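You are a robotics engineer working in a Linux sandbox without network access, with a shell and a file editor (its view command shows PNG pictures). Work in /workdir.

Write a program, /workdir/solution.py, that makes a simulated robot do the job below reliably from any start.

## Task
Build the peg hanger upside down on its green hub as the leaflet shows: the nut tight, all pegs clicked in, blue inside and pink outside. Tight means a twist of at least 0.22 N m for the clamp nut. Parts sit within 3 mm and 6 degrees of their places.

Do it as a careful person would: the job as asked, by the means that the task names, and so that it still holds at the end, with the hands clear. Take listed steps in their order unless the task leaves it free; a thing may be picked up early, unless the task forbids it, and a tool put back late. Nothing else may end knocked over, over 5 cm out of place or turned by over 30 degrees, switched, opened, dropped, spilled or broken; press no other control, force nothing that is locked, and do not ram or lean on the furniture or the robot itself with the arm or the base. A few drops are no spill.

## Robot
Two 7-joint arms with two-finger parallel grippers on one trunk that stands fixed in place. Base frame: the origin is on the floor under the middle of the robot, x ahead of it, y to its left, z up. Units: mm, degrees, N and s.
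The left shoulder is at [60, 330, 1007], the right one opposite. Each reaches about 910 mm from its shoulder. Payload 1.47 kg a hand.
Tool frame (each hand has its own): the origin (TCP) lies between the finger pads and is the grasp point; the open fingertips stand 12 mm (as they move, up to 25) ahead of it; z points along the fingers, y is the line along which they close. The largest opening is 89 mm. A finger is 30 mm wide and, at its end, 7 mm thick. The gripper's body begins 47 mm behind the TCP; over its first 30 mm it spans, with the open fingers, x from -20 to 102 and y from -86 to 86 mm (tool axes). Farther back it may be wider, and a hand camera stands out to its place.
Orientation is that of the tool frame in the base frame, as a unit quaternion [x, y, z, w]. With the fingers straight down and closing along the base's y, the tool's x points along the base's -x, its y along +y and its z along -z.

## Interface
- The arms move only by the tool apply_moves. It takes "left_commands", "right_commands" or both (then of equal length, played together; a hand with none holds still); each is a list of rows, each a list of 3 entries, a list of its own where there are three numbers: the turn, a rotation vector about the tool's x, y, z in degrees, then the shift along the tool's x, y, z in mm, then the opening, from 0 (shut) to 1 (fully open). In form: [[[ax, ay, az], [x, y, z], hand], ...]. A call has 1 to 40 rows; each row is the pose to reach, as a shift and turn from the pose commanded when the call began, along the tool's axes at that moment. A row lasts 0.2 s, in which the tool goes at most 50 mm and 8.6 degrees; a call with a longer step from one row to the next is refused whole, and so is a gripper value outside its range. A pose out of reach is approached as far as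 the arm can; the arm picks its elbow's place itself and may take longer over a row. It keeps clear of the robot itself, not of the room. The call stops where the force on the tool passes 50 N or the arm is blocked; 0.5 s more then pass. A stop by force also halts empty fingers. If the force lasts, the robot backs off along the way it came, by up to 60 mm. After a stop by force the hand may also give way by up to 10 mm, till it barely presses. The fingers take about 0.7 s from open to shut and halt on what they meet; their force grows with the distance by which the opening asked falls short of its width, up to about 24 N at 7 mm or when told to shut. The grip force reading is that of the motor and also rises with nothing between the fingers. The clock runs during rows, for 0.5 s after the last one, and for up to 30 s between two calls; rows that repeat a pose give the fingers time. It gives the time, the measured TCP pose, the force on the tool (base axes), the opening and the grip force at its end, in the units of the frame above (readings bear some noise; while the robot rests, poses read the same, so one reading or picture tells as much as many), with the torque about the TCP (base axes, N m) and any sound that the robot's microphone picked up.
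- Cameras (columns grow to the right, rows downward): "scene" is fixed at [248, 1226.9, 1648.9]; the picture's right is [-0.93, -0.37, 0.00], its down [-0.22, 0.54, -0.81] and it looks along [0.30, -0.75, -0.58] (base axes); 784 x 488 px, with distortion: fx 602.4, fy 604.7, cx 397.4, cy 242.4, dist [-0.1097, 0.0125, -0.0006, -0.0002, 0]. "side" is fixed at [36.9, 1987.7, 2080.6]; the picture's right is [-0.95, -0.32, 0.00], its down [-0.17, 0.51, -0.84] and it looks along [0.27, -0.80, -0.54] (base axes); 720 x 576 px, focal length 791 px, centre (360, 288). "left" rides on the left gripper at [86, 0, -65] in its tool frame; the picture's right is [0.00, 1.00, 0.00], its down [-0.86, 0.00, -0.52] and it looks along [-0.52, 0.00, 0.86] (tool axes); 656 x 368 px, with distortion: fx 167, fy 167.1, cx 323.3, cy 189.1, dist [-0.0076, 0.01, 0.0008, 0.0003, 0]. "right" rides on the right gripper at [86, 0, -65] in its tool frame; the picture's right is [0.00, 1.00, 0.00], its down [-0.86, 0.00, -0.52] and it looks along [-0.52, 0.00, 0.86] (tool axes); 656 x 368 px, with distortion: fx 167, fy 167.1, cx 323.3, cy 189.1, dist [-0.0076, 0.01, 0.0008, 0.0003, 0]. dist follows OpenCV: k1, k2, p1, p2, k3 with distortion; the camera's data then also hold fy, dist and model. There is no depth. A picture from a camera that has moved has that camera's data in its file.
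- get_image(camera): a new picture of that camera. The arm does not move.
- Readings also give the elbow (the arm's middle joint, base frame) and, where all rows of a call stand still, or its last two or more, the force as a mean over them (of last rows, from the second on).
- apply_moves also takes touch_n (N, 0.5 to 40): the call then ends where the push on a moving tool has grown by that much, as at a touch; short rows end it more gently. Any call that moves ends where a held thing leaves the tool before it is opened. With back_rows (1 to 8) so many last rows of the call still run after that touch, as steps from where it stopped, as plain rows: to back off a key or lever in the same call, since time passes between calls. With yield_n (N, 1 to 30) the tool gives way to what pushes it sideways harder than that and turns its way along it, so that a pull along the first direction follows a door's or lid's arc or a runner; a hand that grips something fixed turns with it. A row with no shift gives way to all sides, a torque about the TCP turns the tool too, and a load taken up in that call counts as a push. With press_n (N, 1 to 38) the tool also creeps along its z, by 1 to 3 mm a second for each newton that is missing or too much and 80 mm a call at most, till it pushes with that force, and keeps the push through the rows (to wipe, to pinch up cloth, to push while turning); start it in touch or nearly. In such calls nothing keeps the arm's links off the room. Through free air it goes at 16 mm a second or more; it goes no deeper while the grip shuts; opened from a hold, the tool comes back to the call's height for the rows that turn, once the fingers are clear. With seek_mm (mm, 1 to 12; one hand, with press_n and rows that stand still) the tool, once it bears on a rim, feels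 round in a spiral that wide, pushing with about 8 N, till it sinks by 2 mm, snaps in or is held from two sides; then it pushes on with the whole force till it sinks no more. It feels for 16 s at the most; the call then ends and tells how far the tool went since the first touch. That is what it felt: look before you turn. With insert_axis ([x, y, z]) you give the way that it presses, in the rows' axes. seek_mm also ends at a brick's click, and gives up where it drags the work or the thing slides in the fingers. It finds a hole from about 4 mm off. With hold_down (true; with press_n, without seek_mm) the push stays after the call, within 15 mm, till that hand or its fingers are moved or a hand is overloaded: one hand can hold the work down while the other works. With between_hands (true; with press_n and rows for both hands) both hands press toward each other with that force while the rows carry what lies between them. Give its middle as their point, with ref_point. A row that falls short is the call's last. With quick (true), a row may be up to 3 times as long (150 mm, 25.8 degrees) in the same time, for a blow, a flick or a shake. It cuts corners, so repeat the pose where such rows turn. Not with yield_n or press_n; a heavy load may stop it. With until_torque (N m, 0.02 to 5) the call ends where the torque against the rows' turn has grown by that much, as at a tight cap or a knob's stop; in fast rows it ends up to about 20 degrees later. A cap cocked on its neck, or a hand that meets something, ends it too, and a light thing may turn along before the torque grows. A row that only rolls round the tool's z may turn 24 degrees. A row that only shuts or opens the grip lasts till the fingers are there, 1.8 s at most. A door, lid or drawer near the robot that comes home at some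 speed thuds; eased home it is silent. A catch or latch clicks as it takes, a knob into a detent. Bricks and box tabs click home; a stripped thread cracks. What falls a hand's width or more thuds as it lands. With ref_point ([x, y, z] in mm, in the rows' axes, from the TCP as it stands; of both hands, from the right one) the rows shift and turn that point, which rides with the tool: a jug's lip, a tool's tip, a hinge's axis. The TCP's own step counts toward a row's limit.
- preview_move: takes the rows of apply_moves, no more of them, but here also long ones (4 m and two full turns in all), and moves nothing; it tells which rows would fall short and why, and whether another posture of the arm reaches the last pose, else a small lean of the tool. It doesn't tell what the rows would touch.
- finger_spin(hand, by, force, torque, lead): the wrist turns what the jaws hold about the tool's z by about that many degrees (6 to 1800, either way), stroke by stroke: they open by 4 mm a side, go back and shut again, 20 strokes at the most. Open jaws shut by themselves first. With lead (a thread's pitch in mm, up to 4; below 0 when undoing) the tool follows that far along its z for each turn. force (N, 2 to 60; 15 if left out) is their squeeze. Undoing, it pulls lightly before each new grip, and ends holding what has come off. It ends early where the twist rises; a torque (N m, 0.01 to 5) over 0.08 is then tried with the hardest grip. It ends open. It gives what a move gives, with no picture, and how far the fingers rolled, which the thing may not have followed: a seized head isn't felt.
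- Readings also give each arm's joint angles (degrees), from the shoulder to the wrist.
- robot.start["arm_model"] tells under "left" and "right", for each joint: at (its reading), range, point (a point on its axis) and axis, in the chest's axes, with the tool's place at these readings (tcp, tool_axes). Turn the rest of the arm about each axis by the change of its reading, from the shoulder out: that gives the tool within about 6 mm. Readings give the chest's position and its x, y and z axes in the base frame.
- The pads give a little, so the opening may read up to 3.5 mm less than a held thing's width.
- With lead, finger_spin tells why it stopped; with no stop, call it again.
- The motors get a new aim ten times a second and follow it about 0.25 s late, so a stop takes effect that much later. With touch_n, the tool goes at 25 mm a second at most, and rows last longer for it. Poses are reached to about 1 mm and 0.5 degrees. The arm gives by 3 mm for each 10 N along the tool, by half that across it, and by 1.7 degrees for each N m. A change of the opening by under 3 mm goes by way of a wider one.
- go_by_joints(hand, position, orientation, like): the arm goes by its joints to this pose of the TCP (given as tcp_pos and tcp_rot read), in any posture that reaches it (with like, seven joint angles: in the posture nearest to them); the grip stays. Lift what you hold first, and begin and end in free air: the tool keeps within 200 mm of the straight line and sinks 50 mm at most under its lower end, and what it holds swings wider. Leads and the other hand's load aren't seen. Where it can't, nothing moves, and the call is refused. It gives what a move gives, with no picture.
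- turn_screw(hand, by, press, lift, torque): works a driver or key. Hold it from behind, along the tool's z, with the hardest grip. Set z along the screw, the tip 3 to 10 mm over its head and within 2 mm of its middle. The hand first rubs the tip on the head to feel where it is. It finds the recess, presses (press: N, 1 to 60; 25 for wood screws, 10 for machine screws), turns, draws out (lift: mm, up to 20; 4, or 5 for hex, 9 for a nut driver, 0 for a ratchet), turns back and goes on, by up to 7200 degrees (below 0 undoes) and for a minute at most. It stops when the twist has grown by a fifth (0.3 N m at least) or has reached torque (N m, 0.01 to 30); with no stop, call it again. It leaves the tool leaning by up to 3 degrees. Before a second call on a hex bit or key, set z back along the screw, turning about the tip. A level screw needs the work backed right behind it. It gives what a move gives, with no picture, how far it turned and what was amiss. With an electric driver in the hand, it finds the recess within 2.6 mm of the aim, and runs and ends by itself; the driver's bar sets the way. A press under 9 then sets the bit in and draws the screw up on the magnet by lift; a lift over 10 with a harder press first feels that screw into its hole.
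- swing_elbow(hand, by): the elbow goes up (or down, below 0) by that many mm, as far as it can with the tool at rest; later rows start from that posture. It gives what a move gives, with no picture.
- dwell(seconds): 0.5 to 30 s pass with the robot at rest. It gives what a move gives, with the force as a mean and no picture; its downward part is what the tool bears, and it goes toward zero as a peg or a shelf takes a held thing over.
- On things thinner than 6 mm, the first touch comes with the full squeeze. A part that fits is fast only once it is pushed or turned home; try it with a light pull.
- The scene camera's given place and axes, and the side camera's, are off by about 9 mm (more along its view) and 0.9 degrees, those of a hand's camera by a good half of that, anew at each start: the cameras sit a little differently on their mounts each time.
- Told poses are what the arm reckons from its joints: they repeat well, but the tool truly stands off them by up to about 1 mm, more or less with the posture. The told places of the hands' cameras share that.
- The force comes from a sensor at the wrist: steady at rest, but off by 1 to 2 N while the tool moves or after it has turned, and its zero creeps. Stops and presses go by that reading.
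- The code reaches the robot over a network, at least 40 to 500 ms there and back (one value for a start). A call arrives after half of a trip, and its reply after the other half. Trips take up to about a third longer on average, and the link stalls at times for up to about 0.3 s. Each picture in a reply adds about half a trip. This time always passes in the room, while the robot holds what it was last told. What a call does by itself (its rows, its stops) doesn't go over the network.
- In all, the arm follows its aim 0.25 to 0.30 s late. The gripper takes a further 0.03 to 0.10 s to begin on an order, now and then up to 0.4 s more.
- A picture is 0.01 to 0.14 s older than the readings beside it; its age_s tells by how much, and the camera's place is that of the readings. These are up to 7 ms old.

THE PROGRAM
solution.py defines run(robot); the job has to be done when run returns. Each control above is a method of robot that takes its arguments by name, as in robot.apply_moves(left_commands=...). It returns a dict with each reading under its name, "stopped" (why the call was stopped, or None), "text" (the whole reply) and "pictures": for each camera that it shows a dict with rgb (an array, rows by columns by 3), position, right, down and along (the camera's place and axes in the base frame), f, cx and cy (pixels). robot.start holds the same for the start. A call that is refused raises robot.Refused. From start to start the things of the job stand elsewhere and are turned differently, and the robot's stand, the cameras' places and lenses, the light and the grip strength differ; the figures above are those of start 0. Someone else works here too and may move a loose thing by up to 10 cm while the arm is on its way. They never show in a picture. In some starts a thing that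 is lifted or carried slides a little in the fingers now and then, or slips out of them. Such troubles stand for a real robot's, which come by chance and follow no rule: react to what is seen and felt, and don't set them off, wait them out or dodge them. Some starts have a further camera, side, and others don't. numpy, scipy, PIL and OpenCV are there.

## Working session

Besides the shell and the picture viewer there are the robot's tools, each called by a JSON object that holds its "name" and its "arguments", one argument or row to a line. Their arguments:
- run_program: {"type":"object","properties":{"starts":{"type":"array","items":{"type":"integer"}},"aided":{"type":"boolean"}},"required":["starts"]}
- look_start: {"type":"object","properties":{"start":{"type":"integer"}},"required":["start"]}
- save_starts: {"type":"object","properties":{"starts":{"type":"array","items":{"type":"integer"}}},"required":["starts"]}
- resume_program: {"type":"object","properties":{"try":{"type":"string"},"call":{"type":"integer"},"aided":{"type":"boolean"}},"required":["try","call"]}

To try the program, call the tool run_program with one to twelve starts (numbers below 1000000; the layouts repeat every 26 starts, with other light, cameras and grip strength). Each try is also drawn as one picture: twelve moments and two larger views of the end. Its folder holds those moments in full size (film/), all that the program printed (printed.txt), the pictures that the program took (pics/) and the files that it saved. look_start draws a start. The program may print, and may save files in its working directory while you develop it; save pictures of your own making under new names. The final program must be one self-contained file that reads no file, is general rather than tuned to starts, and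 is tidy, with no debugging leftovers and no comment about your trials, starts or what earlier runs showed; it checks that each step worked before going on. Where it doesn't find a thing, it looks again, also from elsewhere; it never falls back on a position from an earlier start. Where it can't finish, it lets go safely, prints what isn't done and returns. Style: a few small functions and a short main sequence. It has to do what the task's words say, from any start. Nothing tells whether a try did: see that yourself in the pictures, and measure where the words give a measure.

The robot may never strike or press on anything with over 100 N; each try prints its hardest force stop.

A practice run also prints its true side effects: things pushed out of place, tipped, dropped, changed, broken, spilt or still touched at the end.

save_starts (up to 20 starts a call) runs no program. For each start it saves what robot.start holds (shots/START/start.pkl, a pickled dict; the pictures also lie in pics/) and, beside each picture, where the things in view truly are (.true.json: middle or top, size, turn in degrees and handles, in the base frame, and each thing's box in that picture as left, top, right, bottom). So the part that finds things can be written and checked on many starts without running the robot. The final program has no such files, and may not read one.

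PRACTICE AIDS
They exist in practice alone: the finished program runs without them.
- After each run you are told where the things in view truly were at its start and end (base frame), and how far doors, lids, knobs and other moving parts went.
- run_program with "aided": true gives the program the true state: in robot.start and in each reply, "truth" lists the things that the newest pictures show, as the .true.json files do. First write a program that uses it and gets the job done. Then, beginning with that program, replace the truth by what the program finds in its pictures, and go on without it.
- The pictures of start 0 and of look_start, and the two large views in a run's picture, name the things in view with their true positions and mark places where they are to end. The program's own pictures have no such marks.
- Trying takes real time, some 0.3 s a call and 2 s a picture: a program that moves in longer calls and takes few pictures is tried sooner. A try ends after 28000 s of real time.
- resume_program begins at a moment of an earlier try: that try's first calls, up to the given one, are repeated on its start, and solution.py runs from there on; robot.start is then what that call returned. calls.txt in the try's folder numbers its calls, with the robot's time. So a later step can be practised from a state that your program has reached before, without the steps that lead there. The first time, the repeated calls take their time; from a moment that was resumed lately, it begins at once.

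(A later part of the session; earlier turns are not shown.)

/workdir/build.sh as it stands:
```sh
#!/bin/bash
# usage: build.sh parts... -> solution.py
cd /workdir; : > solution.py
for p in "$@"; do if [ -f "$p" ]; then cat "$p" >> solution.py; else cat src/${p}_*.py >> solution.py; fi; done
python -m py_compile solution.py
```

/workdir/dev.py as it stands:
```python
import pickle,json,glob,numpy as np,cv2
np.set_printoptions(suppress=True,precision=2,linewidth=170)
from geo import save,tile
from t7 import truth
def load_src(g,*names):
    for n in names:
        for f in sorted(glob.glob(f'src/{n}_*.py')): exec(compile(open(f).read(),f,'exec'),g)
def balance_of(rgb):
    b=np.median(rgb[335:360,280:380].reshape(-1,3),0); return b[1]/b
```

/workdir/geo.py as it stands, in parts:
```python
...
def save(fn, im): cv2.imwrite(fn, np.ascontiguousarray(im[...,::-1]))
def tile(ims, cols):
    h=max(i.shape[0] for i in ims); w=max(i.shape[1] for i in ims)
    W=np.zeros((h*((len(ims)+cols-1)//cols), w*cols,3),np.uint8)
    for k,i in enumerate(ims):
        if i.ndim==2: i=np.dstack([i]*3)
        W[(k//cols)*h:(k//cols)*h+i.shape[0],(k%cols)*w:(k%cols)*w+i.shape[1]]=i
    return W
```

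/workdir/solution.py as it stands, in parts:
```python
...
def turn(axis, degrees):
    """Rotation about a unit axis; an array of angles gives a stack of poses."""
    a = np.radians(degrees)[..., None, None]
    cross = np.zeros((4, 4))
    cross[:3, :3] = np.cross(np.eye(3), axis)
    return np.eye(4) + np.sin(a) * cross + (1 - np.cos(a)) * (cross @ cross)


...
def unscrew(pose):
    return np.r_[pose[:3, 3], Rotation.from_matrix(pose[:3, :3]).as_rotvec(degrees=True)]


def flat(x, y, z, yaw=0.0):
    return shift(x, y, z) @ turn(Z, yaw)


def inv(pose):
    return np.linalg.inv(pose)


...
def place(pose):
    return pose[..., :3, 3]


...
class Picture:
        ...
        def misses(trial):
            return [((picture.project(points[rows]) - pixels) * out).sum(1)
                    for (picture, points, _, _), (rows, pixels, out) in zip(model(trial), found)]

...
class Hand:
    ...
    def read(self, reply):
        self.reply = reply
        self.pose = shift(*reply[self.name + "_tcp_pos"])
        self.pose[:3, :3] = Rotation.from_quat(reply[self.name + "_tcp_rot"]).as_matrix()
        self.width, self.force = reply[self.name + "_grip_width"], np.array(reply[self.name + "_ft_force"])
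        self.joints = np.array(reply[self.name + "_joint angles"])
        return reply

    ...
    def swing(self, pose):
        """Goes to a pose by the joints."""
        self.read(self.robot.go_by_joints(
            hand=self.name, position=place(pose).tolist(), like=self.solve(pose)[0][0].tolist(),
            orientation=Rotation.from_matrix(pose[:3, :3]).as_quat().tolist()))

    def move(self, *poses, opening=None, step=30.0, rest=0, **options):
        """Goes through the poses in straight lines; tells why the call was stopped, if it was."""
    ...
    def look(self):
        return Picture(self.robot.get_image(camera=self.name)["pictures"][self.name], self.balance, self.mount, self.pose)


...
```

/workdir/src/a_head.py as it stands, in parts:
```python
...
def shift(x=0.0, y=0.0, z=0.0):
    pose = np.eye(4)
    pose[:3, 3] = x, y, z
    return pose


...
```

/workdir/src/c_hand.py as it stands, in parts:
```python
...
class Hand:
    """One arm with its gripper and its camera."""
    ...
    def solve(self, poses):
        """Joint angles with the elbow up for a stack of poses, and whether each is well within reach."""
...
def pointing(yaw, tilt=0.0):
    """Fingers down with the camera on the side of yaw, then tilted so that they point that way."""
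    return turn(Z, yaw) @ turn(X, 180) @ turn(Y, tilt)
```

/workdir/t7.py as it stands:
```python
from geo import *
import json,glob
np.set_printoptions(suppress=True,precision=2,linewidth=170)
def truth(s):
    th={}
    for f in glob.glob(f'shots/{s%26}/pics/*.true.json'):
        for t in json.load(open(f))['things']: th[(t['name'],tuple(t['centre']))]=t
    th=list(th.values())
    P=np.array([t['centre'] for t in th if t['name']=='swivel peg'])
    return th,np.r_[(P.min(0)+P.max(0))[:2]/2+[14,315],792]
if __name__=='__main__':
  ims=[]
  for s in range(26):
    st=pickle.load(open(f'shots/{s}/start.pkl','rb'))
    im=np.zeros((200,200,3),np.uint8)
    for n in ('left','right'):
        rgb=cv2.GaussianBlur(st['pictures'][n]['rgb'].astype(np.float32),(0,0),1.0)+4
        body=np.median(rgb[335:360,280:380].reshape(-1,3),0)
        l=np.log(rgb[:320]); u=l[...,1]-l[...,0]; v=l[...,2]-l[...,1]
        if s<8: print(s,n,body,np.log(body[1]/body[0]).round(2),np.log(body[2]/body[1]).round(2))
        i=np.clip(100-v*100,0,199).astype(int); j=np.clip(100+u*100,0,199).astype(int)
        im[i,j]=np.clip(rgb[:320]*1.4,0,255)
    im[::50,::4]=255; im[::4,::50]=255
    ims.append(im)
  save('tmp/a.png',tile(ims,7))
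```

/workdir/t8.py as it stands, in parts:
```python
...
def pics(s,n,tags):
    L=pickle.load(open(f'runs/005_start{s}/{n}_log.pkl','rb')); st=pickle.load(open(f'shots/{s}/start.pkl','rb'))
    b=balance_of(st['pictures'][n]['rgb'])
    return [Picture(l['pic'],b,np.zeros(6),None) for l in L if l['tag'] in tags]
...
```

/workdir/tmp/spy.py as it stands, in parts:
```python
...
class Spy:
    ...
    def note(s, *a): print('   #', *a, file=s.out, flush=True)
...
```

View /workdir/tmp/a.png

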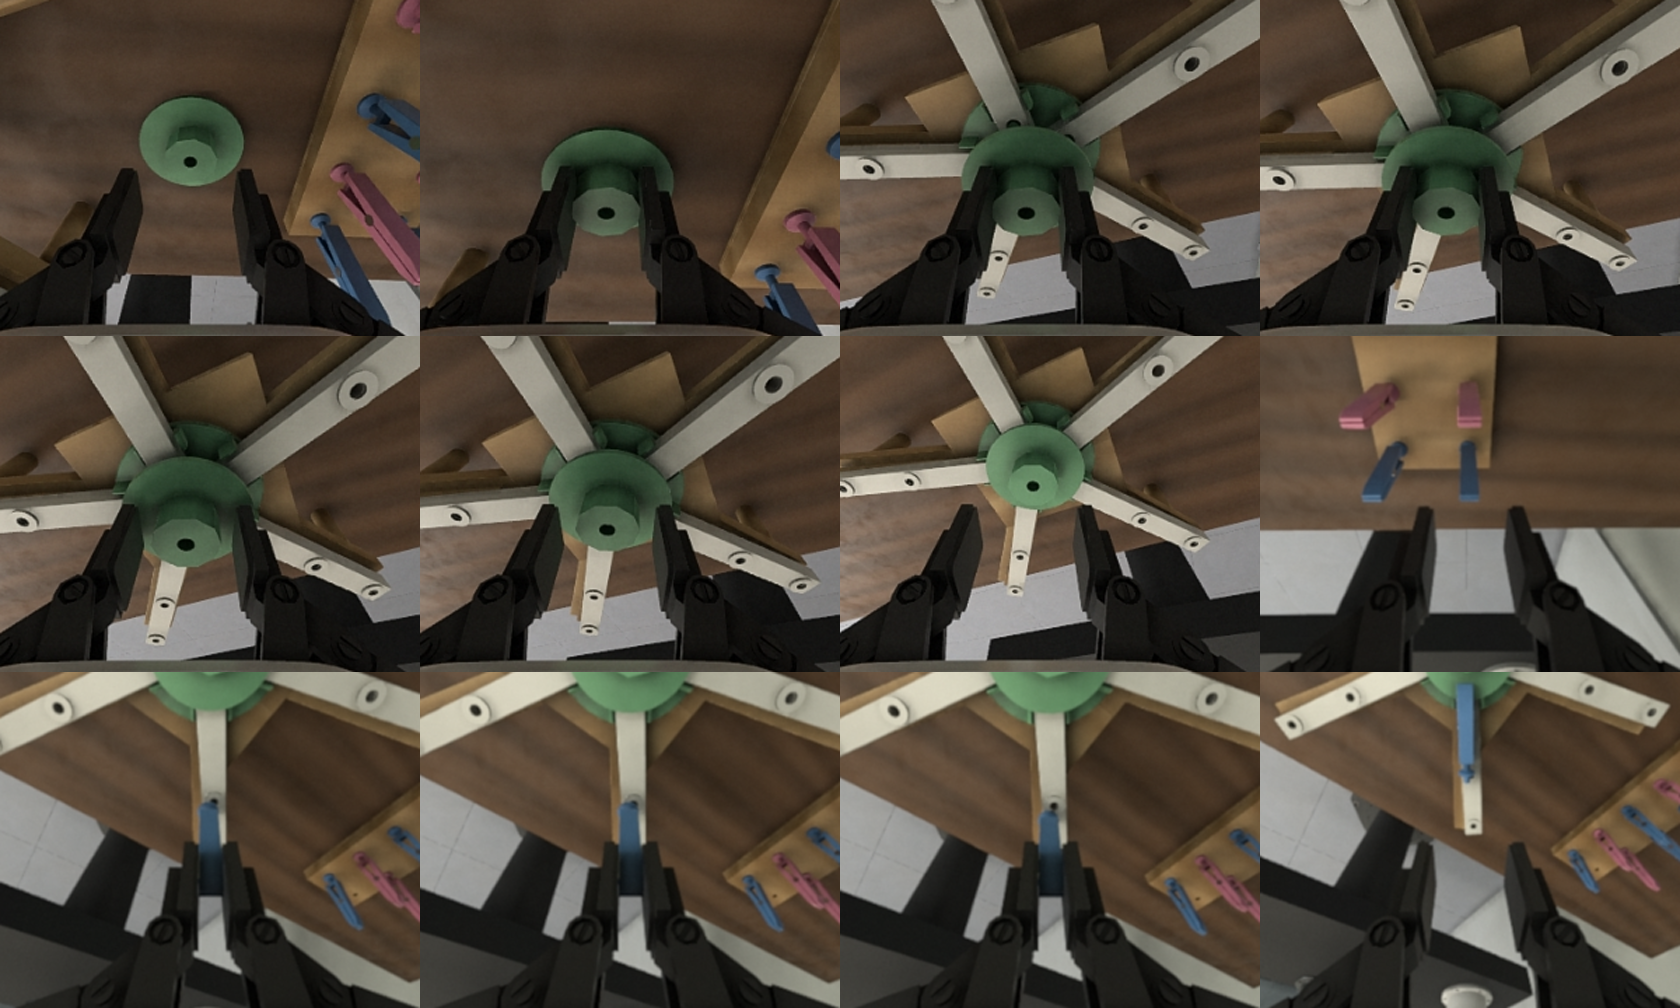

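```bash
cd /workdir && python -c "
from dev import *
L=pickle.load(open('runs/010_start0/log.pkl','rb'))
for l in L[9:25]:
    print(l['tag'],[(t['centre'][:2],t['yaw']) for t in l['truth'] if t['name']=='hanger arm'])
"; sed -n '118,138p' runs/010_start0/trace.txt | cut -c1-250; python - <<'EOF'
import sys; sys.path.insert(0,'/workdir')
from dev import *
load_src(globals(),'a','b','c')
class R: start=pickle.load(open('shots/0/start.pkl','rb'))
h=Hand(R,'left')
for z in(745,780,820,850,890,930,970,1000,1050):
    out=[]
    for tilt in (0,5,10,15,20,30,45,60):
        r=np.arange(150,950,2.)
        q,ok=h.solve([shift(60+x,330,z)@pointing(0,tilt) for x in r]); out.append((r[ok].min(),r[ok].max()))
    print(z,np.array(out).astype(int).tolist())
EOF
```

```text
left4 [([737.0, 100.0], 1.0), ([672.0, 189.0], 72.0), ([568.0, 155.0], 144.0), ([672.0, 11.0], -72.0), ([568.0, 45.0], -144.0)]
nutpre [([737.0, 100.0], 1.0), ([672.0, 189.0], 72.0), ([568.0, 155.0], 144.0), ([672.0, 11.0], -72.0), ([568.0, 45.0], -144.0)]
nutshut [([737.0, 100.0], 1.0), ([672.0, 189.0], 72.0), ([568.0, 155.0], 144.0), ([672.0, 11.0], -72.0), ([568.0, 45.0], -144.0)]
nutheld [([737.0, 100.0], 1.0), ([672.0, 189.0], 72.0), ([568.0, 155.0], 144.0), ([672.0, 11.0], -72.0), ([568.0, 45.0], -144.0)]
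nutover [([737.0, 100.0], 1.0), ([672.0, 189.0], 72.0), ([568.0, 155.0], 144.0), ([672.0, 11.0], -72.0), ([568.0, 45.0], -144.0)]
nuttouch [([736.0, 101.0], 0.0), ([671.0, 189.0], 72.0), ([567.0, 155.0], 144.0), ([672.0, 11.0], -72.0), ([568.0, 46.0], -144.0)]
nutseek [([736.0, 101.0], 1.0), ([671.0, 188.0], 72.0), ([567.0, 155.0], 144.0), ([672.0, 11.0], -71.0), ([567.0, 45.0], -144.0)]
spin0 [([736.0, 100.0], 1.0), ([671.0, 189.0], 73.0), ([568.0, 155.0], 144.0), ([672.0, 11.0], -71.0), ([567.0, 45.0], -143.0)]
spin1 [([736.0, 100.0], 1.0), ([672.0, 189.0], 73.0), ([567.0, 155.0], 144.0), ([672.0, 11.0], -71.0), ([568.0, 45.0], -143.0)]
spin2 [([736.0, 100.0], 0.0), ([671.0, 189.0], 73.0), ([567.0, 155.0], 144.0), ([672.0, 11.0], -72.0), ([567.0, 45.0], -143.0)]
spin3 [([736.0, 100.0], 0.0), ([671.0, 189.0], 73.0), ([567.0, 155.0], 144.0), ([672.0, 11.0], -71.0), ([567.0, 44.0], -143.0)]
spin4 [([737.0, 99.0], 0.0), ([672.0, 188.0], 73.0), ([567.0, 154.0], 145.0), ([672.0, 11.0], -71.0), ([568.0, 44.0], -143.0)]
spin5 [([736.0, 101.0], 2.0), ([670.0, 189.0], 74.0), ([565.0, 151.0], 147.0), ([674.0, 12.0], -70.0), ([569.0, 42.0], -141.0)]
nutleft [([736.0, 101.0], 2.0), ([670.0, 189.0], 74.0), ([565.0, 151.0], 147.0), ([674.0, 12.0], -70.0), ([569.0, 42.0], -141.0)]
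nutleft2 [([736.0, 101.0], 2.0), ([670.0, 189.0], 74.0), ([565.0, 151.0], 147.0), ([674.0, 12.0], -70.0), ([569.0, 42.0], -141.0)]
pegpre0 [([736.0, 101.0], 2.0), ([670.0, 189.0], 74.0), ([565.0, 151.0], 147.0), ([674.0, 12.0], -70.0), ([569.0, 42.0], -141.0)]
118 215.8 apply l 2r  [643.3, 99.6, 851.9] F [-0.1, 0.1, 0.0] w 33.4  
119 pic left 13 
120 218.2 apply l 9r {'touch_n': 3} [643.0, 99.4, 843.7] F [2.2, -2.3, -1.4] w 33.1 ['stopped in row 7 (left hand): TOUCH'] 
121 pic left 14 
122 235.9 apply l 3r {'press_n': 6, 'seek_mm': 3} [644.8, 97.3, 842.9] F [5.7, -2.5, 3.9] w 32.3 ['the left tool went since the first touch: [1.4, -1.9, -0.2]'] 
123 pic left 15 
124 265.9 finge l  {'by': 360, 'force': 20, 'torque': 0.3, 'lead': 2} [641.8, 99.4, 842.3] F [-0.2, 0.0, -0.5] w 48.6 ['fingers rolled: 360.0', 'strokes: 4'] 
125 pic left 16 
126 295.2 finge l  {'by': 360, 'force': 20, 'torque': 0.3, 'lead': 2} [642.3, 98.7, 841.8] F [-0.1, 0.3, -0.4] w 48.6 ['fingers rolled: 360.0', 'strokes: 4'] 
127 pic left 17 
128 324.5 finge l  {'by': 360, 'force': 20, 'torque': 0.3, 'lead': 2} [642.5, 99.8, 841.9] F [0.0, 0.0, -0.2] w 48.6 ['fingers rolled: 360.0', 'strokes: 4'] 
129 pic left 18 
130 353.9 finge l  {'by': 360, 'force': 20, 'torque': 0.3, 'lead': 2} [642.4, 98.4, 844.2] F [0.4, -0.2, -0.6] w 48.6 ['fingers rolled: 360.0', 'strokes: 4'] 
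131 pic left 19 
132 383.1 finge l  {'by': 360, 'force': 20, 'torque': 0.3, 'lead': 2} [642.4, 98.2, 846.3] F [0.2, -0.3, -0.5] w 48.6 ['fingers rolled: 360.0', 'strokes: 4'] 
133 pic left 20 
134 419.9 finge l  {'by': 360, 'force': 20, 'torque': 0.3, 'lead': 2} [642.9, 97.4, 847.3] F [0.2, -0.2, -0.2] w 48.6 ['fingers rolled: 350.0', 'strokes: 5', 'stopped: the twist at the wrist rose to the torque asked for'] 
135 pic left 21 
136 421.9 apply l 2r  [643.2, 97.6, 887.4] F [0.1, -0.5, -0.7] w 49.8  
137 pic left 22 
138 423.7 apply l 4r  [642.5, 97.3, 986.3] F [0.0, -0.3, -0.9] w 49.8  
745 [[242, 722], [262, 742], [280, 762], [298, 782], [312, 798], [330, 828], [314, 858], [422, 864]]
780 [[240, 722], [262, 742], [284, 764], [304, 782], [320, 800], [348, 832], [356, 864], [400, 874]]
820 [[230, 718], [254, 740], [278, 762], [300, 782], [320, 800], [354, 834], [380, 870], [368, 884]]
850 [[216, 716], [242, 738], [266, 760], [292, 780], [314, 800], [354, 834], [390, 872], [384, 890]]
890 [[178, 708], [210, 730], [240, 754], [268, 774], [296, 796], [344, 832], [394, 874], [406, 894]]
930 [[150, 698], [150, 722], [180, 744], [222, 766], [260, 788], [322, 828], [388, 872], [416, 896]]
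970 [[150, 686], [150, 710], [150, 734], [150, 756], [150, 778], [280, 820], [372, 868], [416, 896]]
1000 [[150, 676], [150, 700], [150, 724], [150, 748], [150, 770], [172, 812], [348, 864], [410, 896]]
1050 [[150, 652], [150, 678], [150, 702], [150, 728], [150, 752], [150, 796], [248, 852], [384, 890]]
```

```bash
cd /workdir
python - <<'EOF'
import pickle
st=pickle.load(open('/workdir/shots/0/start.pkl','rb'))
open('/workdir/tmp/model0.py','w').write("\nMODEL = %r\n"%st['arm_model'])
EOF
cat > tmp/m3.py <<'EOF'

def run(robot):
    print(robot.start.keys(), robot.start['pictures'].keys())
    robot.start.setdefault('arm_model', MODEL)
    for n in ('left', 'right'): robot.start['pictures'].setdefault(n, dict(rgb=np.ones((368, 656, 3))))
    L, R = Hand(robot, 'left'), Hand(robot, 'right')
    L.swing(shift(400, 400, 1050) @ pointing(0)); h = R
    P = shift(560, -100, 900) @ pointing(0)
    h.swing(P)
    def raw(d, n=1, rest=0, **k):
        rows = [[[0, 0, 0], (np.array(d) * (i + 1) / n).tolist(), 1] for i in range(n)]
        h.read(robot.apply_moves(right_commands=rows + rows[-1:] * rest, **k)); raw.c = raw.c @ shift(*d)
        robot.note('cmd', d, n, rest, 'err', unscrew(inv(raw.c) @ h.pose).round(2))
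    raw.c = P
    for i in range(3): raw([0, 0, 0])
    for i in range(2): raw([0, 0, 0], rest=6)
    for i in range(5): raw([0.3, 0, 0])
    for i in range(3): raw([-0.5, 0, 0], rest=5)
    for i in range(3): raw([0, 0, 10], 5); raw([0, 0, -10], 1, 3)
    for i in range(2): raw([0, 0, 10], 10, touch_n=3); raw([0, 0, -10], 1, 3)
    hub = flat(642.3, 99.8, 793.5)
    for i, (c, a, da, r) in enumerate(zip(((532, -245), (532, -185), (580, -185), (580, -245)), (216, 288, 216, 288), (3, 2, 3, 2), (73, 73, 131, 131))):
        peg = flat(c[0], c[1], 727); g = shift(z=45) @ pointing(0)
        goal = hub @ turn(Z, a) @ shift(27.5) @ turn(Z, da) @ shift(r, 0, 5) @ turn(Z, 180 * (a < 270)) @ g
        h.swing(shift(z=110) @ peg @ g); h.move(shift(z=75) @ peg @ g, opening=30); h.look()
        h.move(peg @ g, step=10, touch_n=6); h.move(opening=0)
        h.move(shift(z=100) @ peg @ g); h.look()
        h.swing(shift(z=45) @ goal); h.look()
        h.move(shift(z=25) @ goal); h.look()
        h.move(shift(z=12) @ goal)
        h.move(goal, step=1.5, touch_n=2); h.look(); robot.note('goal', place(goal))
        h.move(rest=2, press_n=(8, 12, 20, 30)[i], seek_mm=4); h.look()
        if h.pose[2, 3] - goal[2, 3] > 1.5 and h.pose[2, 3] - goal[2, 3] < 8:
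            for f in (15, 22, 30):
                h.move(rest=6, press_n=f)
                if 'click' in h.reply['text']: break
        h.move(shift(z=6) @ h.pose, step=1, touch_n=8); h.look()
        h.move(goal, step=1, touch_n=8)
        h.move(opening=30); h.move(shift(z=75) @ h.pose); h.look()
EOF
./build.sh a b c tmp/model0.py tmp/m3.py tmp/spy.py
```

```text
(no output)
```

{"name": "resume_program", "arguments": {
  "try": "010_start0",
  "call": 139,
  "aided": true
}}

```text
start 0: the program ran to its end; ended at 609 s after 113 calls; force stops 0; side effects: none; picture: runs/011_start0/film.png
truly, at the start (base frame, mm): hanger arm middle [537.0, 418.0, 727.0], turned 44.0 degrees; hanger arm middle [597.0, 323.0, 727.0], turned 175.0 degrees; hanger arm middle [500.0, 210.0, 727.0], turned 75.0 degrees; hanger arm middle [718.0, 401.0, 727.0], turned 175.0 degrees; hanger arm middle [779.0, 285.0, 727.0], turned 51.0 degrees; swivel peg middle [532.0, -185.0, 767.0], turned 0.0 degrees; swivel peg middle [580.0, -185.0, 767.0], turned 0.0 degrees; swivel peg middle [628.0, -245.0, 767.0], turned 0.0 degrees; swivel peg middle [676.0, -185.0, 767.0], turned 0.0 degrees; swivel peg middle [532.0, -245.0, 767.0], turned 0.0 degrees; swivel peg middle [724.0, -245.0, 767.0], turned 0.0 degrees; swivel peg middle [628.0, -185.0, 767.0], turned 0.0 degrees; swivel peg middle [724.0, -185.0, 767.0], turned 0.0 degrees; swivel peg middle [676.0, -245.0, 767.0], turned 0.0 degrees; swivel peg middle [580.0, -245.0, 767.0], turned 0.0 degrees; clamp nut middle [588.0, -83.0, 731.0], turned 47.0 degrees
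truly, at the end (base frame, mm): hanger arm middle [736.0, 101.0, 801.0], turned 1.0 degrees; hanger arm middle [670.0, 188.0, 801.0], turned 73.0 degrees; hanger arm middle [565.0, 152.0, 801.0], turned 147.0 degrees; hanger arm middle [674.0, 11.0, 801.0], turned -70.0 degrees; hanger arm middle [569.0, 41.0, 801.0], turned -140.0 degrees; swivel peg middle [676.0, 5.0, 840.0], turned -70.0 degrees; swivel peg middle [519.0, 0.0, 840.0], turned 39.0 degrees; swivel peg middle [628.0, -245.0, 767.0], turned 0.0 degrees; swivel peg middle [676.0, -185.0, 767.0], turned 0.0 degrees; swivel peg middle [564.0, 37.0, 841.0], turned 38.0 degrees; swivel peg middle [724.0, -245.0, 767.0], turned 0.0 degrees; swivel peg middle [628.0, -185.0, 767.0], turned 0.0 degrees; swivel peg middle [724.0, -185.0, 767.0], turned 0.0 degrees; swivel peg middle [676.0, -245.0, 767.0], turned 0.0 degrees; swivel peg middle [696.0, -50.0, 841.0], turned -70.0 degrees; clamp nut middle [643.0, 100.0, 817.0], turned 12.0 degrees
dict_keys(['stopped', 'text', 't', 'left_tcp_pos', 'left_tcp_rot', 'left_ft_force', 'left_ft_torque', 'left_grip_width', 'left_grip_force', 'left_joint angles', 'left_elbow', 'right_tcp_pos', 'right_tcp_rot', 'right_ft_force', 'right_ft_torque', 'right_grip_width', 'right_grip_force', 'right_joint angles', 'right_elbow', 'chest position', 'chest axes', 'taken', 'truth', 'pictures', 'arm_model']) dict_keys(['left'])
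```

```bash
cd /workdir; ls runs; d=$(ls -d runs/011*); grep '# cmd' $d/trace.txt; sed -n '/position.: .532.0, -245/,$p' $d/trace.txt | grep -v ' pic ' | cut -c1-260
```

```text
003_start0
004_start0
005_start0
005_start11
005_start12
005_start22
005_start3
005_start7
006_start0
007_start0
008_start0
009_start0
010_start0
011_start0
   # cmd [0, 0, 0] 1 0 err [-0.1   0.3   0.3   0.   -0.11 -0.  ]
   # cmd [0, 0, 0] 1 0 err [-0.2   0.4   0.1   0.   -0.11 -0.  ]
   # cmd [0, 0, 0] 1 0 err [-0.2   0.4   0.1   0.   -0.11 -0.  ]
   # cmd [0, 0, 0] 1 6 err [-0.2   0.4   0.1   0.   -0.11 -0.  ]
   # cmd [0, 0, 0] 1 6 err [-0.2   0.4   0.1   0.   -0.11 -0.  ]
   # cmd [0.3, 0, 0] 1 0 err [-0.5   0.4   0.1   0.   -0.11 -0.  ]
   # cmd [0.3, 0, 0] 1 0 err [ 0.3   0.    0.1   0.   -0.11 -0.  ]
   # cmd [0.3, 0, 0] 1 0 err [ 0.    0.    0.1   0.   -0.11 -0.  ]
   # cmd [0.3, 0, 0] 1 0 err [-0.3   0.    0.1   0.   -0.11 -0.  ]
   # cmd [0.3, 0, 0] 1 0 err [-0.6   0.    0.1   0.   -0.11 -0.  ]
   # cmd [-0.5, 0, 0] 1 5 err [-0.1   0.    0.1   0.   -0.11 -0.  ]
   # cmd [-0.5, 0, 0] 1 5 err [ 0.4   0.    0.1   0.   -0.11 -0.  ]
   # cmd [-0.5, 0, 0] 1 5 err [ 0.    0.3   0.1   0.   -0.11 -0.  ]
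   # cmd [0, 0, 10] 5 0 err [ 0.1   0.1  -0.1   0.   -0.11 -0.  ]
   # cmd [0, 0, -10] 1 3 err [ 0.    0.1   0.1   0.   -0.11 -0.  ]
   # cmd [0, 0, 10] 5 0 err [ 0.1   0.2  -0.2   0.   -0.11 -0.  ]
   # cmd [0, 0, -10] 1 3 err [ 0.    0.3  -0.3   0.   -0.11 -0.  ]
   # cmd [0, 0, 10] 5 0 err [ 0.2   0.    0.    0.   -0.11 -0.  ]
   # cmd [0, 0, -10] 1 3 err [-0.2  -0.1   0.1   0.   -0.11 -0.  ]
   # cmd [0, 0, 10] 10 0 err [ 0.1   0.1   0.    0.   -0.11 -0.  ]
   # cmd [0, 0, -10] 1 3 err [-0.4   0.2   0.1   0.   -0.11 -0.  ]
   # cmd [0, 0, 10] 10 0 err [ 0.1   0.    0.5   0.   -0.11 -0.  ]
   # cmd [0, 0, -10] 1 3 err [ 0.   -0.2   0.1   0.   -0.11 -0.  ]
26 466.7 go_by r  {'position': [532.0, -245.0, 882.0]} [531.8, -245.3, 882.0] F [0.0, 0.1, -0.1] w 88.9  
27 467.9 apply r 2r  [532.4, -245.0, 847.3] F [-0.2, 0.0, 0.0] w 29.6  
29 472.0 apply r 8r {'touch_n': 6} [532.3, -244.8, 771.7] F [-0.1, -0.5, -0.2] w 29.6  
30 473.3 apply r 1r  [532.3, -244.7, 771.8] F [-0.3, -0.3, -0.2] w 12.2  
31 474.8 apply r 4r  [531.6, -244.9, 871.7] F [-0.4, -0.1, -0.2] w 12.2  
33 476.9 go_by r  {'position': [563.32, 37.7, 888.5]} [563.4, 38.0, 888.7] F [0.0, -0.2, 0.0] w 12.2  
35 478.3 apply r 1r  [562.7, 37.2, 868.1] F [-0.2, 0.0, -0.2] w 12.2  
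37 479.5 apply r 1r  [563.7, 38.1, 856.4] F [-0.1, 0.0, 0.2] w 12.2  
38 481.9 apply r 9r {'touch_n': 2} [563.8, 38.0, 845.4] F [1.5, 0.7, -0.6] w 12.2 ['heard: snap', 'stopped in row 8 (right hand): TOUCH'] 
   # goal [563.32037747  37.69551702 843.5       ]
40 499.6 apply r 3r {'press_n': 8, 'seek_mm': 4} [566.0, 37.9, 844.8] F [1.9, 3.0, 4.3] w 12.2 ['the right tool went since the first touch: [2.3, -0.2, -0.5]'] 
42 502.1 apply r 7r {'touch_n': 8} [565.1, 37.0, 845.6] F [3.1, 3.1, -3.5] w 12.2  
44 503.7 apply r 3r {'touch_n': 8} [564.1, 36.4, 846.2] F [2.0, 0.9, 1.9] w 12.2 ['heard: pop'] 
45 504.9 apply r 1r  [563.1, 35.8, 844.5] F [0.3, -0.3, 0.3] w 30.4  
46 506.2 apply r 3r  [563.1, 36.2, 919.2] F [0.1, 0.3, 0.5] w 30.4  
48 508.2 go_by r  {'position': [532.0, -185.0, 882.0]} [532.1, -185.3, 882.2] F [-0.5, -0.8, 0.3] w 30.4  
49 509.4 apply r 2r  [531.4, -184.4, 846.7] F [-1.0, -0.8, 0.7] w 30.4  
51 513.4 apply r 8r {'touch_n': 6} [531.6, -185.2, 771.7] F [-0.2, -0.2, -0.1] w 30.4  
52 514.8 apply r 1r  [532.5, -184.9, 771.9] F [0.0, 0.0, 0.1] w 12.2  
53 516.4 apply r 4r  [531.1, -185.1, 871.9] F [-0.2, -0.2, -0.3] w 12.2  
55 519.3 go_by r  {'position': [675.77, 5.05, 888.5]} [675.8, 5.1, 888.6] F [-0.2, 0.0, 0.1] w 12.2  
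57 520.7 apply r 1r  [675.5, 5.2, 867.8] F [-0.1, 0.4, -0.2] w 12.2  
59 521.9 apply r 1r  [676.6, 5.1, 857.5] F [-0.3, 0.3, 0.4] w 12.2  
60 524.7 apply r 10r {'touch_n': 2} [675.5, 4.8, 844.2] F [0.6, -0.1, -0.3] w 12.2 ['heard: snap', 'stopped in row 10 (right hand): TOUCH'] 
   # goal [675.76543781   5.04838448 843.5       ]
62 542.4 apply r 3r {'press_n': 12, 'seek_mm': 4} [677.5, 4.5, 843.6] F [-0.1, 0.8, 8.4] w 12.2 ['the right tool went since the first touch: [1.6, -0.8, -0.5]'] 
64 544.8 apply r 7r {'touch_n': 8} [677.1, 4.4, 843.6] F [0.5, 1.2, 2.7] w 12.2  
66 546.3 apply r 2r {'touch_n': 8} [676.0, 4.1, 843.4] F [1.4, 0.9, 2.4] w 12.2  
67 547.4 apply r 1r  [675.0, 3.7, 841.2] F [0.1, 0.1, -0.4] w 30.4  
68 549.5 apply r 3r  [674.3, 4.1, 916.5] F [0.3, -0.1, -0.2] w 30.4  
70 553.1 go_by r  {'position': [580.0, -185.0, 882.0]} [579.9, -185.3, 882.5] F [0.1, -0.1, -0.4] w 30.4  
71 554.3 apply r 2r  [580.2, -185.1, 846.7] F [0.6, 0.3, 0.0] w 30.4  
73 558.4 apply r 8r {'touch_n': 6} [580.5, -184.9, 771.7] F [-0.3, 0.0, 0.2] w 30.4  
74 559.7 apply r 1r  [580.5, -184.9, 771.8] F [-0.2, -0.1, 0.2] w 12.2  
75 561.2 apply r 4r  [579.2, -184.3, 872.0] F [0.0, -0.3, -0.5] w 12.2  
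77 562.9 go_by r  {'position': [518.25, 1.19, 888.5]} [518.9, 1.0, 888.3] F [-0.6, -0.4, 0.4] w 12.2  
79 564.2 apply r 1r  [518.0, 1.7, 868.8] F [0.1, -0.3, 0.0] w 12.2  
81 565.5 apply r 1r  [517.9, 1.6, 855.2] F [-0.3, -0.4, 0.1] w 12.2  
82 568.1 apply r 8r {'touch_n': 2} [518.5, 1.4, 844.9] F [0.1, 0.1, 0.5] w 12.2 ['stopped in row 8 (right hand): TOUCH'] 
   # goal [518.2459117    1.19493433 843.5       ]
84 570.6 apply r 3r {'press_n': 20, 'seek_mm': 4} [519.2, 1.5, 843.5] F [-0.6, -0.5, 0.8] w 12.2 ['the right tool went since the first touch: [0.4, -0.1, -0.8]', 'heard: snap', 'stopped in row 3 (right hand): it sank and bears again, or is held from two sides'
86 572.9 apply r 6r {'touch_n': 8} [519.8, 1.3, 848.3] F [1.0, 0.9, -3.0] w 12.2  
88 575.1 apply r 6r {'touch_n': 8} [518.6, 1.9, 844.5] F [0.4, 0.3, -0.4] w 12.2  
89 576.5 apply r 1r  [517.8, 1.5, 844.4] F [0.3, 0.2, 0.4] w 30.4  
90 577.8 apply r 3r  [517.9, 0.9, 919.0] F [0.3, 0.2, 0.0] w 30.4  
92 580.4 go_by r  {'position': [580.0, -245.0, 882.0]} [580.3, -243.5, 882.1] F [0.1, 0.2, 0.5] w 30.4  
93 582.3 apply r 2r  [580.4, -246.5, 847.2] F [0.3, 0.1, 0.7] w 30.4  
95 586.4 apply r 8r {'touch_n': 6} [579.4, -245.2, 771.4] F [0.0, -0.5, 0.1] w 30.4  
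96 587.7 apply r 1r  [579.1, -245.0, 771.6] F [-0.1, -0.4, -0.2] w 12.2  
97 589.3 apply r 4r  [580.1, -244.7, 871.9] F [-0.2, -0.7, -0.4] w 12.2  
99 592.2 go_by r  {'position': [695.6, -49.45, 888.5]} [696.3, -49.2, 888.8] F [0.4, -0.5, 0.0] w 12.2  
101 593.6 apply r 1r  [694.6, -49.5, 867.7] F [0.1, -0.1, -0.5] w 12.2  
103 595.0 apply r 1r  [695.8, -50.0, 856.5] F [-0.3, -0.2, -0.1] w 12.2  
104 597.9 apply r 9r {'touch_n': 2} [695.7, -48.9, 844.5] F [0.2, -0.2, 0.8] w 12.2 ['stopped in row 9 (right hand): TOUCH'] 
   # goal [695.60260612 -49.45378752 843.5       ]
106 600.7 apply r 3r {'press_n': 30, 'seek_mm': 4} [696.9, -48.6, 841.6] F [0.2, -0.8, 0.3] w 12.2 ['the right tool went since the first touch: [0.8, 0.3, -2.9]', 'stopped in row 3 (right hand): it sank and bears again, or is held from two sides'] 
108 603.2 apply r 7r {'touch_n': 8} [697.7, -48.1, 848.9] F [-0.2, -0.4, -0.5] w 12.2  
110 605.5 apply r 6r {'touch_n': 8} [696.0, -49.3, 843.2] F [0.1, -0.1, 0.4] w 12.2  
111 606.6 apply r 1r  [696.0, -49.3, 843.4] F [0.2, 0.0, 0.4] w 30.0  
112 608.7 apply r 3r  [695.4, -50.1, 917.7] F [0.5, 0.1, 0.6] w 30.0  
```

```bash
cd /workdir && python -c "
from dev import *
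L=pickle.load(open('runs/011_start0/pics.pkl','rb'))
for l in L:
    print(l['n'],[(t['centre'],t['yaw'],t['tilt'],t['foot_top_z']) for t in l['truth'] if t['name']=='swivel peg' and t['centre'][2]>770 and (l['n']>95 and t['centre'][1]<-30 or 27<l['n']<48 or 75<l['n']<92 and t['centre'][0]<540)], [(t['centre'],t['yaw'],t['tilt']) for t in l['truth'] if t['name']=='hanger arm' and -80<t['yaw']<-60 and l['n']>95])
ims=[cv2.resize(l['pic']['rgb'][90:330,178:478],None,fx=1.4,fy=1.4,interpolation=cv2.INTER_CUBIC) for l in L[-8:]]
save('tmp/a.png',tile(ims,4))
"
```

```text
28 [] []
32 [([532.0, -245.0, 866.0], 0.0, 0, [825.0, 906.0])] []
34 [([563.0, 38.0, 883.0], 39.0, 0, [842.0, 923.0])] []
36 [([562.0, 37.0, 862.0], 39.0, 0, [822.0, 903.0])] []
39 [([563.0, 38.0, 840.0], 39.0, 0, [799.0, 880.0])] []
41 [([565.0, 37.0, 840.0], 41.0, 0, [799.0, 880.0])] []
43 [([564.0, 36.0, 840.0], 41.0, 0, [799.0, 880.0])] []
47 [([564.0, 36.0, 841.0], 38.0, 0, [800.0, 881.0])] []
50 [] []
54 [] []
56 [] []
58 [] []
61 [] []
63 [] []
65 [] []
69 [] []
72 [] []
76 [] []
78 [([518.0, 1.0, 884.0], 38.0, 0, [844.0, 925.0])] []
80 [([517.0, 1.0, 865.0], 38.0, 0, [824.0, 905.0])] []
83 [([518.0, 1.0, 841.0], 39.0, 0, [800.0, 881.0])] []
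85 [([519.0, 1.0, 840.0], 39.0, 0, [799.0, 880.0])] []
87 [([519.0, 1.0, 844.0], 39.0, 1, [804.0, 885.0])] []
91 [([518.0, 2.0, 840.0], 39.0, 0, [799.0, 880.0])] []
94 [] []
98 [([581.0, -245.0, 868.0], 0.0, 0, [828.0, 909.0])] [([673.0, 12.0, 801.0], -70.0, 0)]
100 [([696.0, -50.0, 884.0], -70.0, 0, [844.0, 925.0])] [([673.0, 12.0, 801.0], -70.0, 0)]
102 [([695.0, -50.0, 864.0], -71.0, 0, [823.0, 904.0])] [([673.0, 12.0, 801.0], -70.0, 0)]
105 [([696.0, -49.0, 841.0], -71.0, 0, [800.0, 881.0])] [([674.0, 11.0, 801.0], -70.0, 0)]
107 [([697.0, -49.0, 841.0], -70.0, 0, [800.0, 881.0])] [([674.0, 11.0, 801.0], -70.0, 0)]
109 [([698.0, -49.0, 847.0], -70.0, 0, [807.0, 888.0])] [([675.0, 12.0, 801.0], -69.0, 0)]
113 [([696.0, -50.0, 841.0], -70.0, 0, [800.0, 881.0])] [([674.0, 11.0, 801.0], -70.0, 0)]
```

View /workdir/tmp/a.png

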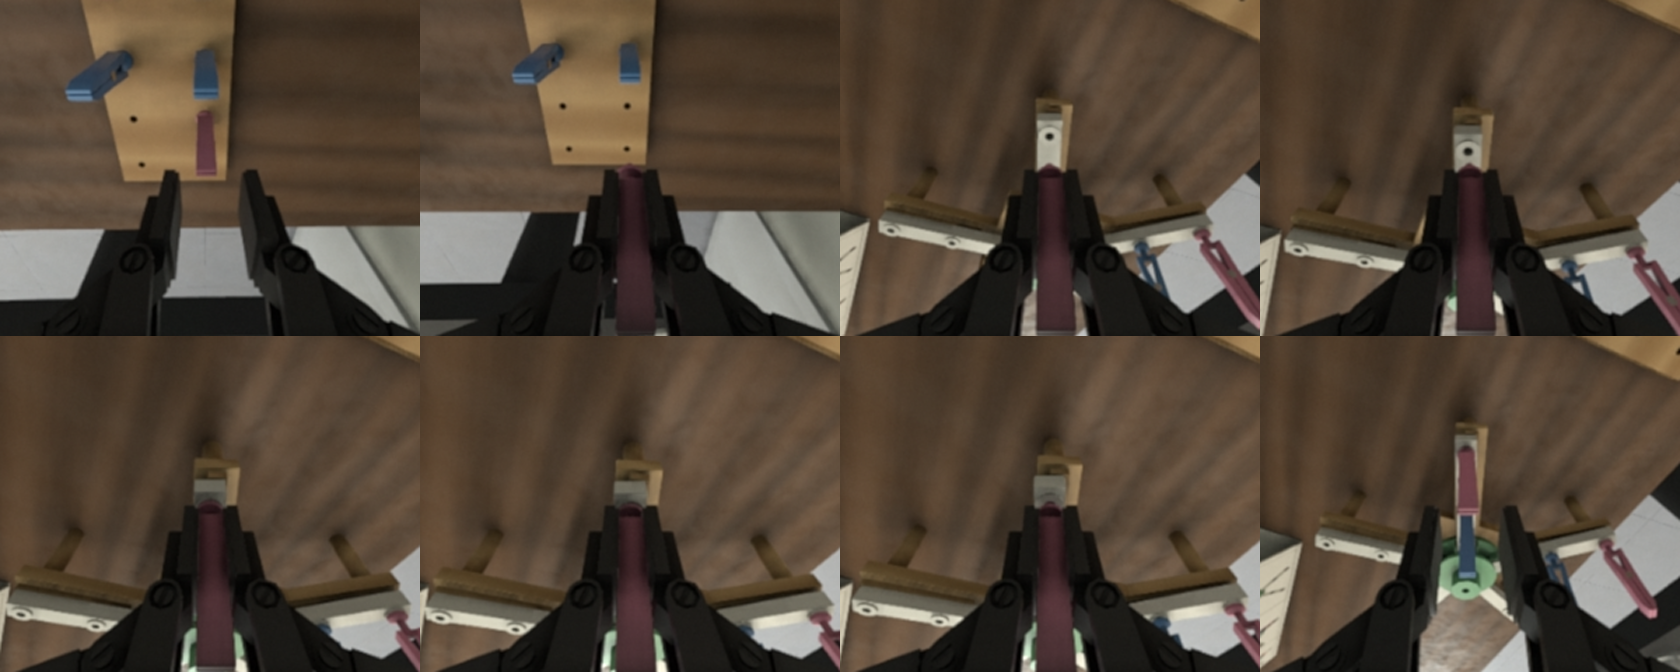

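```bash
cd /workdir && cat > tmp/m4.py <<'EOF'

def run(robot):
    for n in ('left', 'right'): robot.start['pictures'].setdefault(n, dict(rgb=np.ones((368, 656, 3))))
    L, R = Hand(robot, 'left'), Hand(robot, 'right')
    L.swing(shift(400, 400, 1050) @ pointing(0)); h = R
    h.swing(shift(560, -100, 900) @ pointing(0))
    hub = flat(642.3, 99.8, 793.5)
    def tell(tag):
        r = robot.get_image(camera='right')
        t = min((t for t in r['truth'] if t['name'] == 'swivel peg'), key=lambda t: np.hypot(*(np.array(t['centre'][:2]) - place(h.pose)[:2])))
        robot.note(tag, t['centre'], t['foot_top_z'][0], t['tilt'], 'below', round(h.pose[2, 3] - t['foot_top_z'][0], 1))
    for i, (c, a, da, r) in enumerate(zip(((580, -245), (532, -245), (532, -185), (580, -185), (628, -245), (628, -185)), (288, 216, 288, 216, 144, 144), (2, 3.3, 2, 3.3, 3, 3), (131, 73, 73, 131, 73, 131))):
        peg = flat(c[0], c[1], 727); g = shift(z=45) @ pointing(0)
        goal = hub @ turn(Z, a) @ shift(27.5) @ turn(Z, da) @ shift(r, 0, 5.5) @ turn(Z, 180 * (a < 270)) @ g
        h.swing(shift(z=170) @ peg @ g); h.move(shift(z=45) @ peg @ g, opening=30)
        h.move(peg @ g, step=10); h.move(opening=0)
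        h.move(shift(z=180) @ peg @ g)
        h.swing(shift(z=105) @ goal)
        h.move(shift(z=13) @ goal); tell('over'); robot.note('goal', place(goal))
        h.move(shift(z=-4) @ goal, step=1, touch_n=(4, 6, 8, 10, 4, 6)[i]); snapped = 'snap' in h.reply['text']; tell('pushed')
        if h.pose[2, 3] - goal[2, 3] > 5:
            h.move(rest=2, press_n=4, seek_mm=3); snapped = 'snap' in h.reply['text']; tell('sought')
        for f in (6, 10, 15, 20):
            if snapped: break
            h.move(rest=5, press_n=f); snapped = 'snap' in h.reply['text']; tell(f'pressed {f}')
        h.move(opening=30); h.move(shift(z=75) @ h.pose); tell('left'); h.move(shift(z=30) @ h.pose)
EOF
./build.sh a b c tmp/m4.py tmp/spy.py
```

```text
(no output)
```

{"name": "resume_program", "arguments": {
  "try": "010_start0",
  "call": 139,
  "aided": true
}}

```text
start 0: the program crashed; ended at 483 s after 36 calls; force stops 0; side effects: ph blue0 is still touched; picture: runs/012_start0/film.png
truly, at the start (base frame, mm): hanger arm middle [537.0, 418.0, 727.0], turned 44.0 degrees; hanger arm middle [597.0, 323.0, 727.0], turned 175.0 degrees; hanger arm middle [500.0, 210.0, 727.0], turned 75.0 degrees; hanger arm middle [718.0, 401.0, 727.0], turned 175.0 degrees; hanger arm middle [779.0, 285.0, 727.0], turned 51.0 degrees; swivel peg middle [532.0, -185.0, 767.0], turned 0.0 degrees; swivel peg middle [580.0, -185.0, 767.0], turned 0.0 degrees; swivel peg middle [628.0, -245.0, 767.0], turned 0.0 degrees; swivel peg middle [676.0, -185.0, 767.0], turned 0.0 degrees; swivel peg middle [532.0, -245.0, 767.0], turned 0.0 degrees; swivel peg middle [724.0, -245.0, 767.0], turned 0.0 degrees; swivel peg middle [628.0, -185.0, 767.0], turned 0.0 degrees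; swivel peg middle [724.0, -185.0, 767.0], turned 0.0 degrees; swivel peg middle [676.0, -245.0, 767.0], turned 0.0 degrees; swivel peg middle [580.0, -245.0, 767.0], turned 0.0 degrees; clamp nut middle [588.0, -83.0, 731.0], turned 47.0 degrees
truly, at the end (base frame, mm): hanger arm middle [737.0, 102.0, 801.0], turned 2.0 degrees; hanger arm middle [670.0, 189.0, 801.0], turned 74.0 degrees; hanger arm middle [566.0, 151.0, 801.0], turned 147.0 degrees; hanger arm middle [674.0, 12.0, 801.0], turned -70.0 degrees; hanger arm middle [569.0, 42.0, 801.0], turned -141.0 degrees; swivel peg middle [533.0, -184.0, 949.0], turned 0.0 degrees; swivel peg middle [580.0, -185.0, 767.0], turned 0.0 degrees; swivel peg middle [628.0, -245.0, 767.0], turned 0.0 degrees; swivel peg middle [676.0, -185.0, 767.0], turned 0.0 degrees; swivel peg middle [564.0, 38.0, 840.0], turned 39.0 degrees; swivel peg middle [724.0, -245.0, 767.0], turned 0.0 degrees; swivel peg middle [628.0, -185.0, 767.0], turned 0.0 degrees; swivel peg middle [724.0, -185.0, 767.0], turned 0.0 degrees; swivel peg middle [676.0, -245.0, 767.0], turned 0.0 degrees; swivel peg middle [696.0, -49.0, 840.0], turned -70.0 degrees; clamp nut middle [643.0, 100.0, 817.0], turned 12.0 degrees
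Traceback (most recent call last):
  File "solution.py", line 347, in run
    try: _run(SPY)
         ~~~~^^^^^
  File "solution.py", line 306, in run
    h.swing(shift(z=105) @ goal)
    ~~~~~~~^^^^^^^^^^^^^^^^^^^^^
  File "solution.py", line 259, in swing
    self.read(self.robot.go_by_joints(
              ~~~~~~~~~~~~~~~~~~~~~~~^
  File "solution.py", line 330, in call
    try: r = getattr(s.robot, name)(**k)
             ~~~~~~~~~~~~~~~~~~~~~~^^^^^
Refused: it found no way there; nothing moved
```

```bash
cd /workdir; d=$(ls -d runs/012*); grep '#\|touch_n\|press_n\|heard' $d/trace.txt | cut -c1-220
```

```text
   # over [696.0, -49.0, 853.0] 812.0 0 below 45.7
   # goal [695.60260612 -49.45378752 844.        ]
11 445.9 apply r 18r {'touch_n': 4} [695.8, -49.2, 844.1] F [0.0, -0.1, 0.3] w 12.2 ['heard: snap', 'stopped in row 17 (right hand): TOUCH'] 
   # pushed [696.0, -49.0, 840.0] 799.0 0 below 45.1
   # left [696.0, -49.0, 840.0] 799.0 0 below 120.0
   # over [563.0, 36.0, 853.0] 812.0 0 below 45.4
   # goal [563.56169734  37.39910186 844.        ]
25 468.0 apply r 18r {'touch_n': 6} [564.3, 37.6, 844.2] F [0.0, -0.1, 0.4] w 12.2 ['heard: snap', 'stopped in row 18 (right hand): TOUCH'] 
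   # pushed [564.0, 38.0, 840.0] 799.0 0 below 45.2
   # left [564.0, 38.0, 840.0] 799.0 0 below 120.0
```

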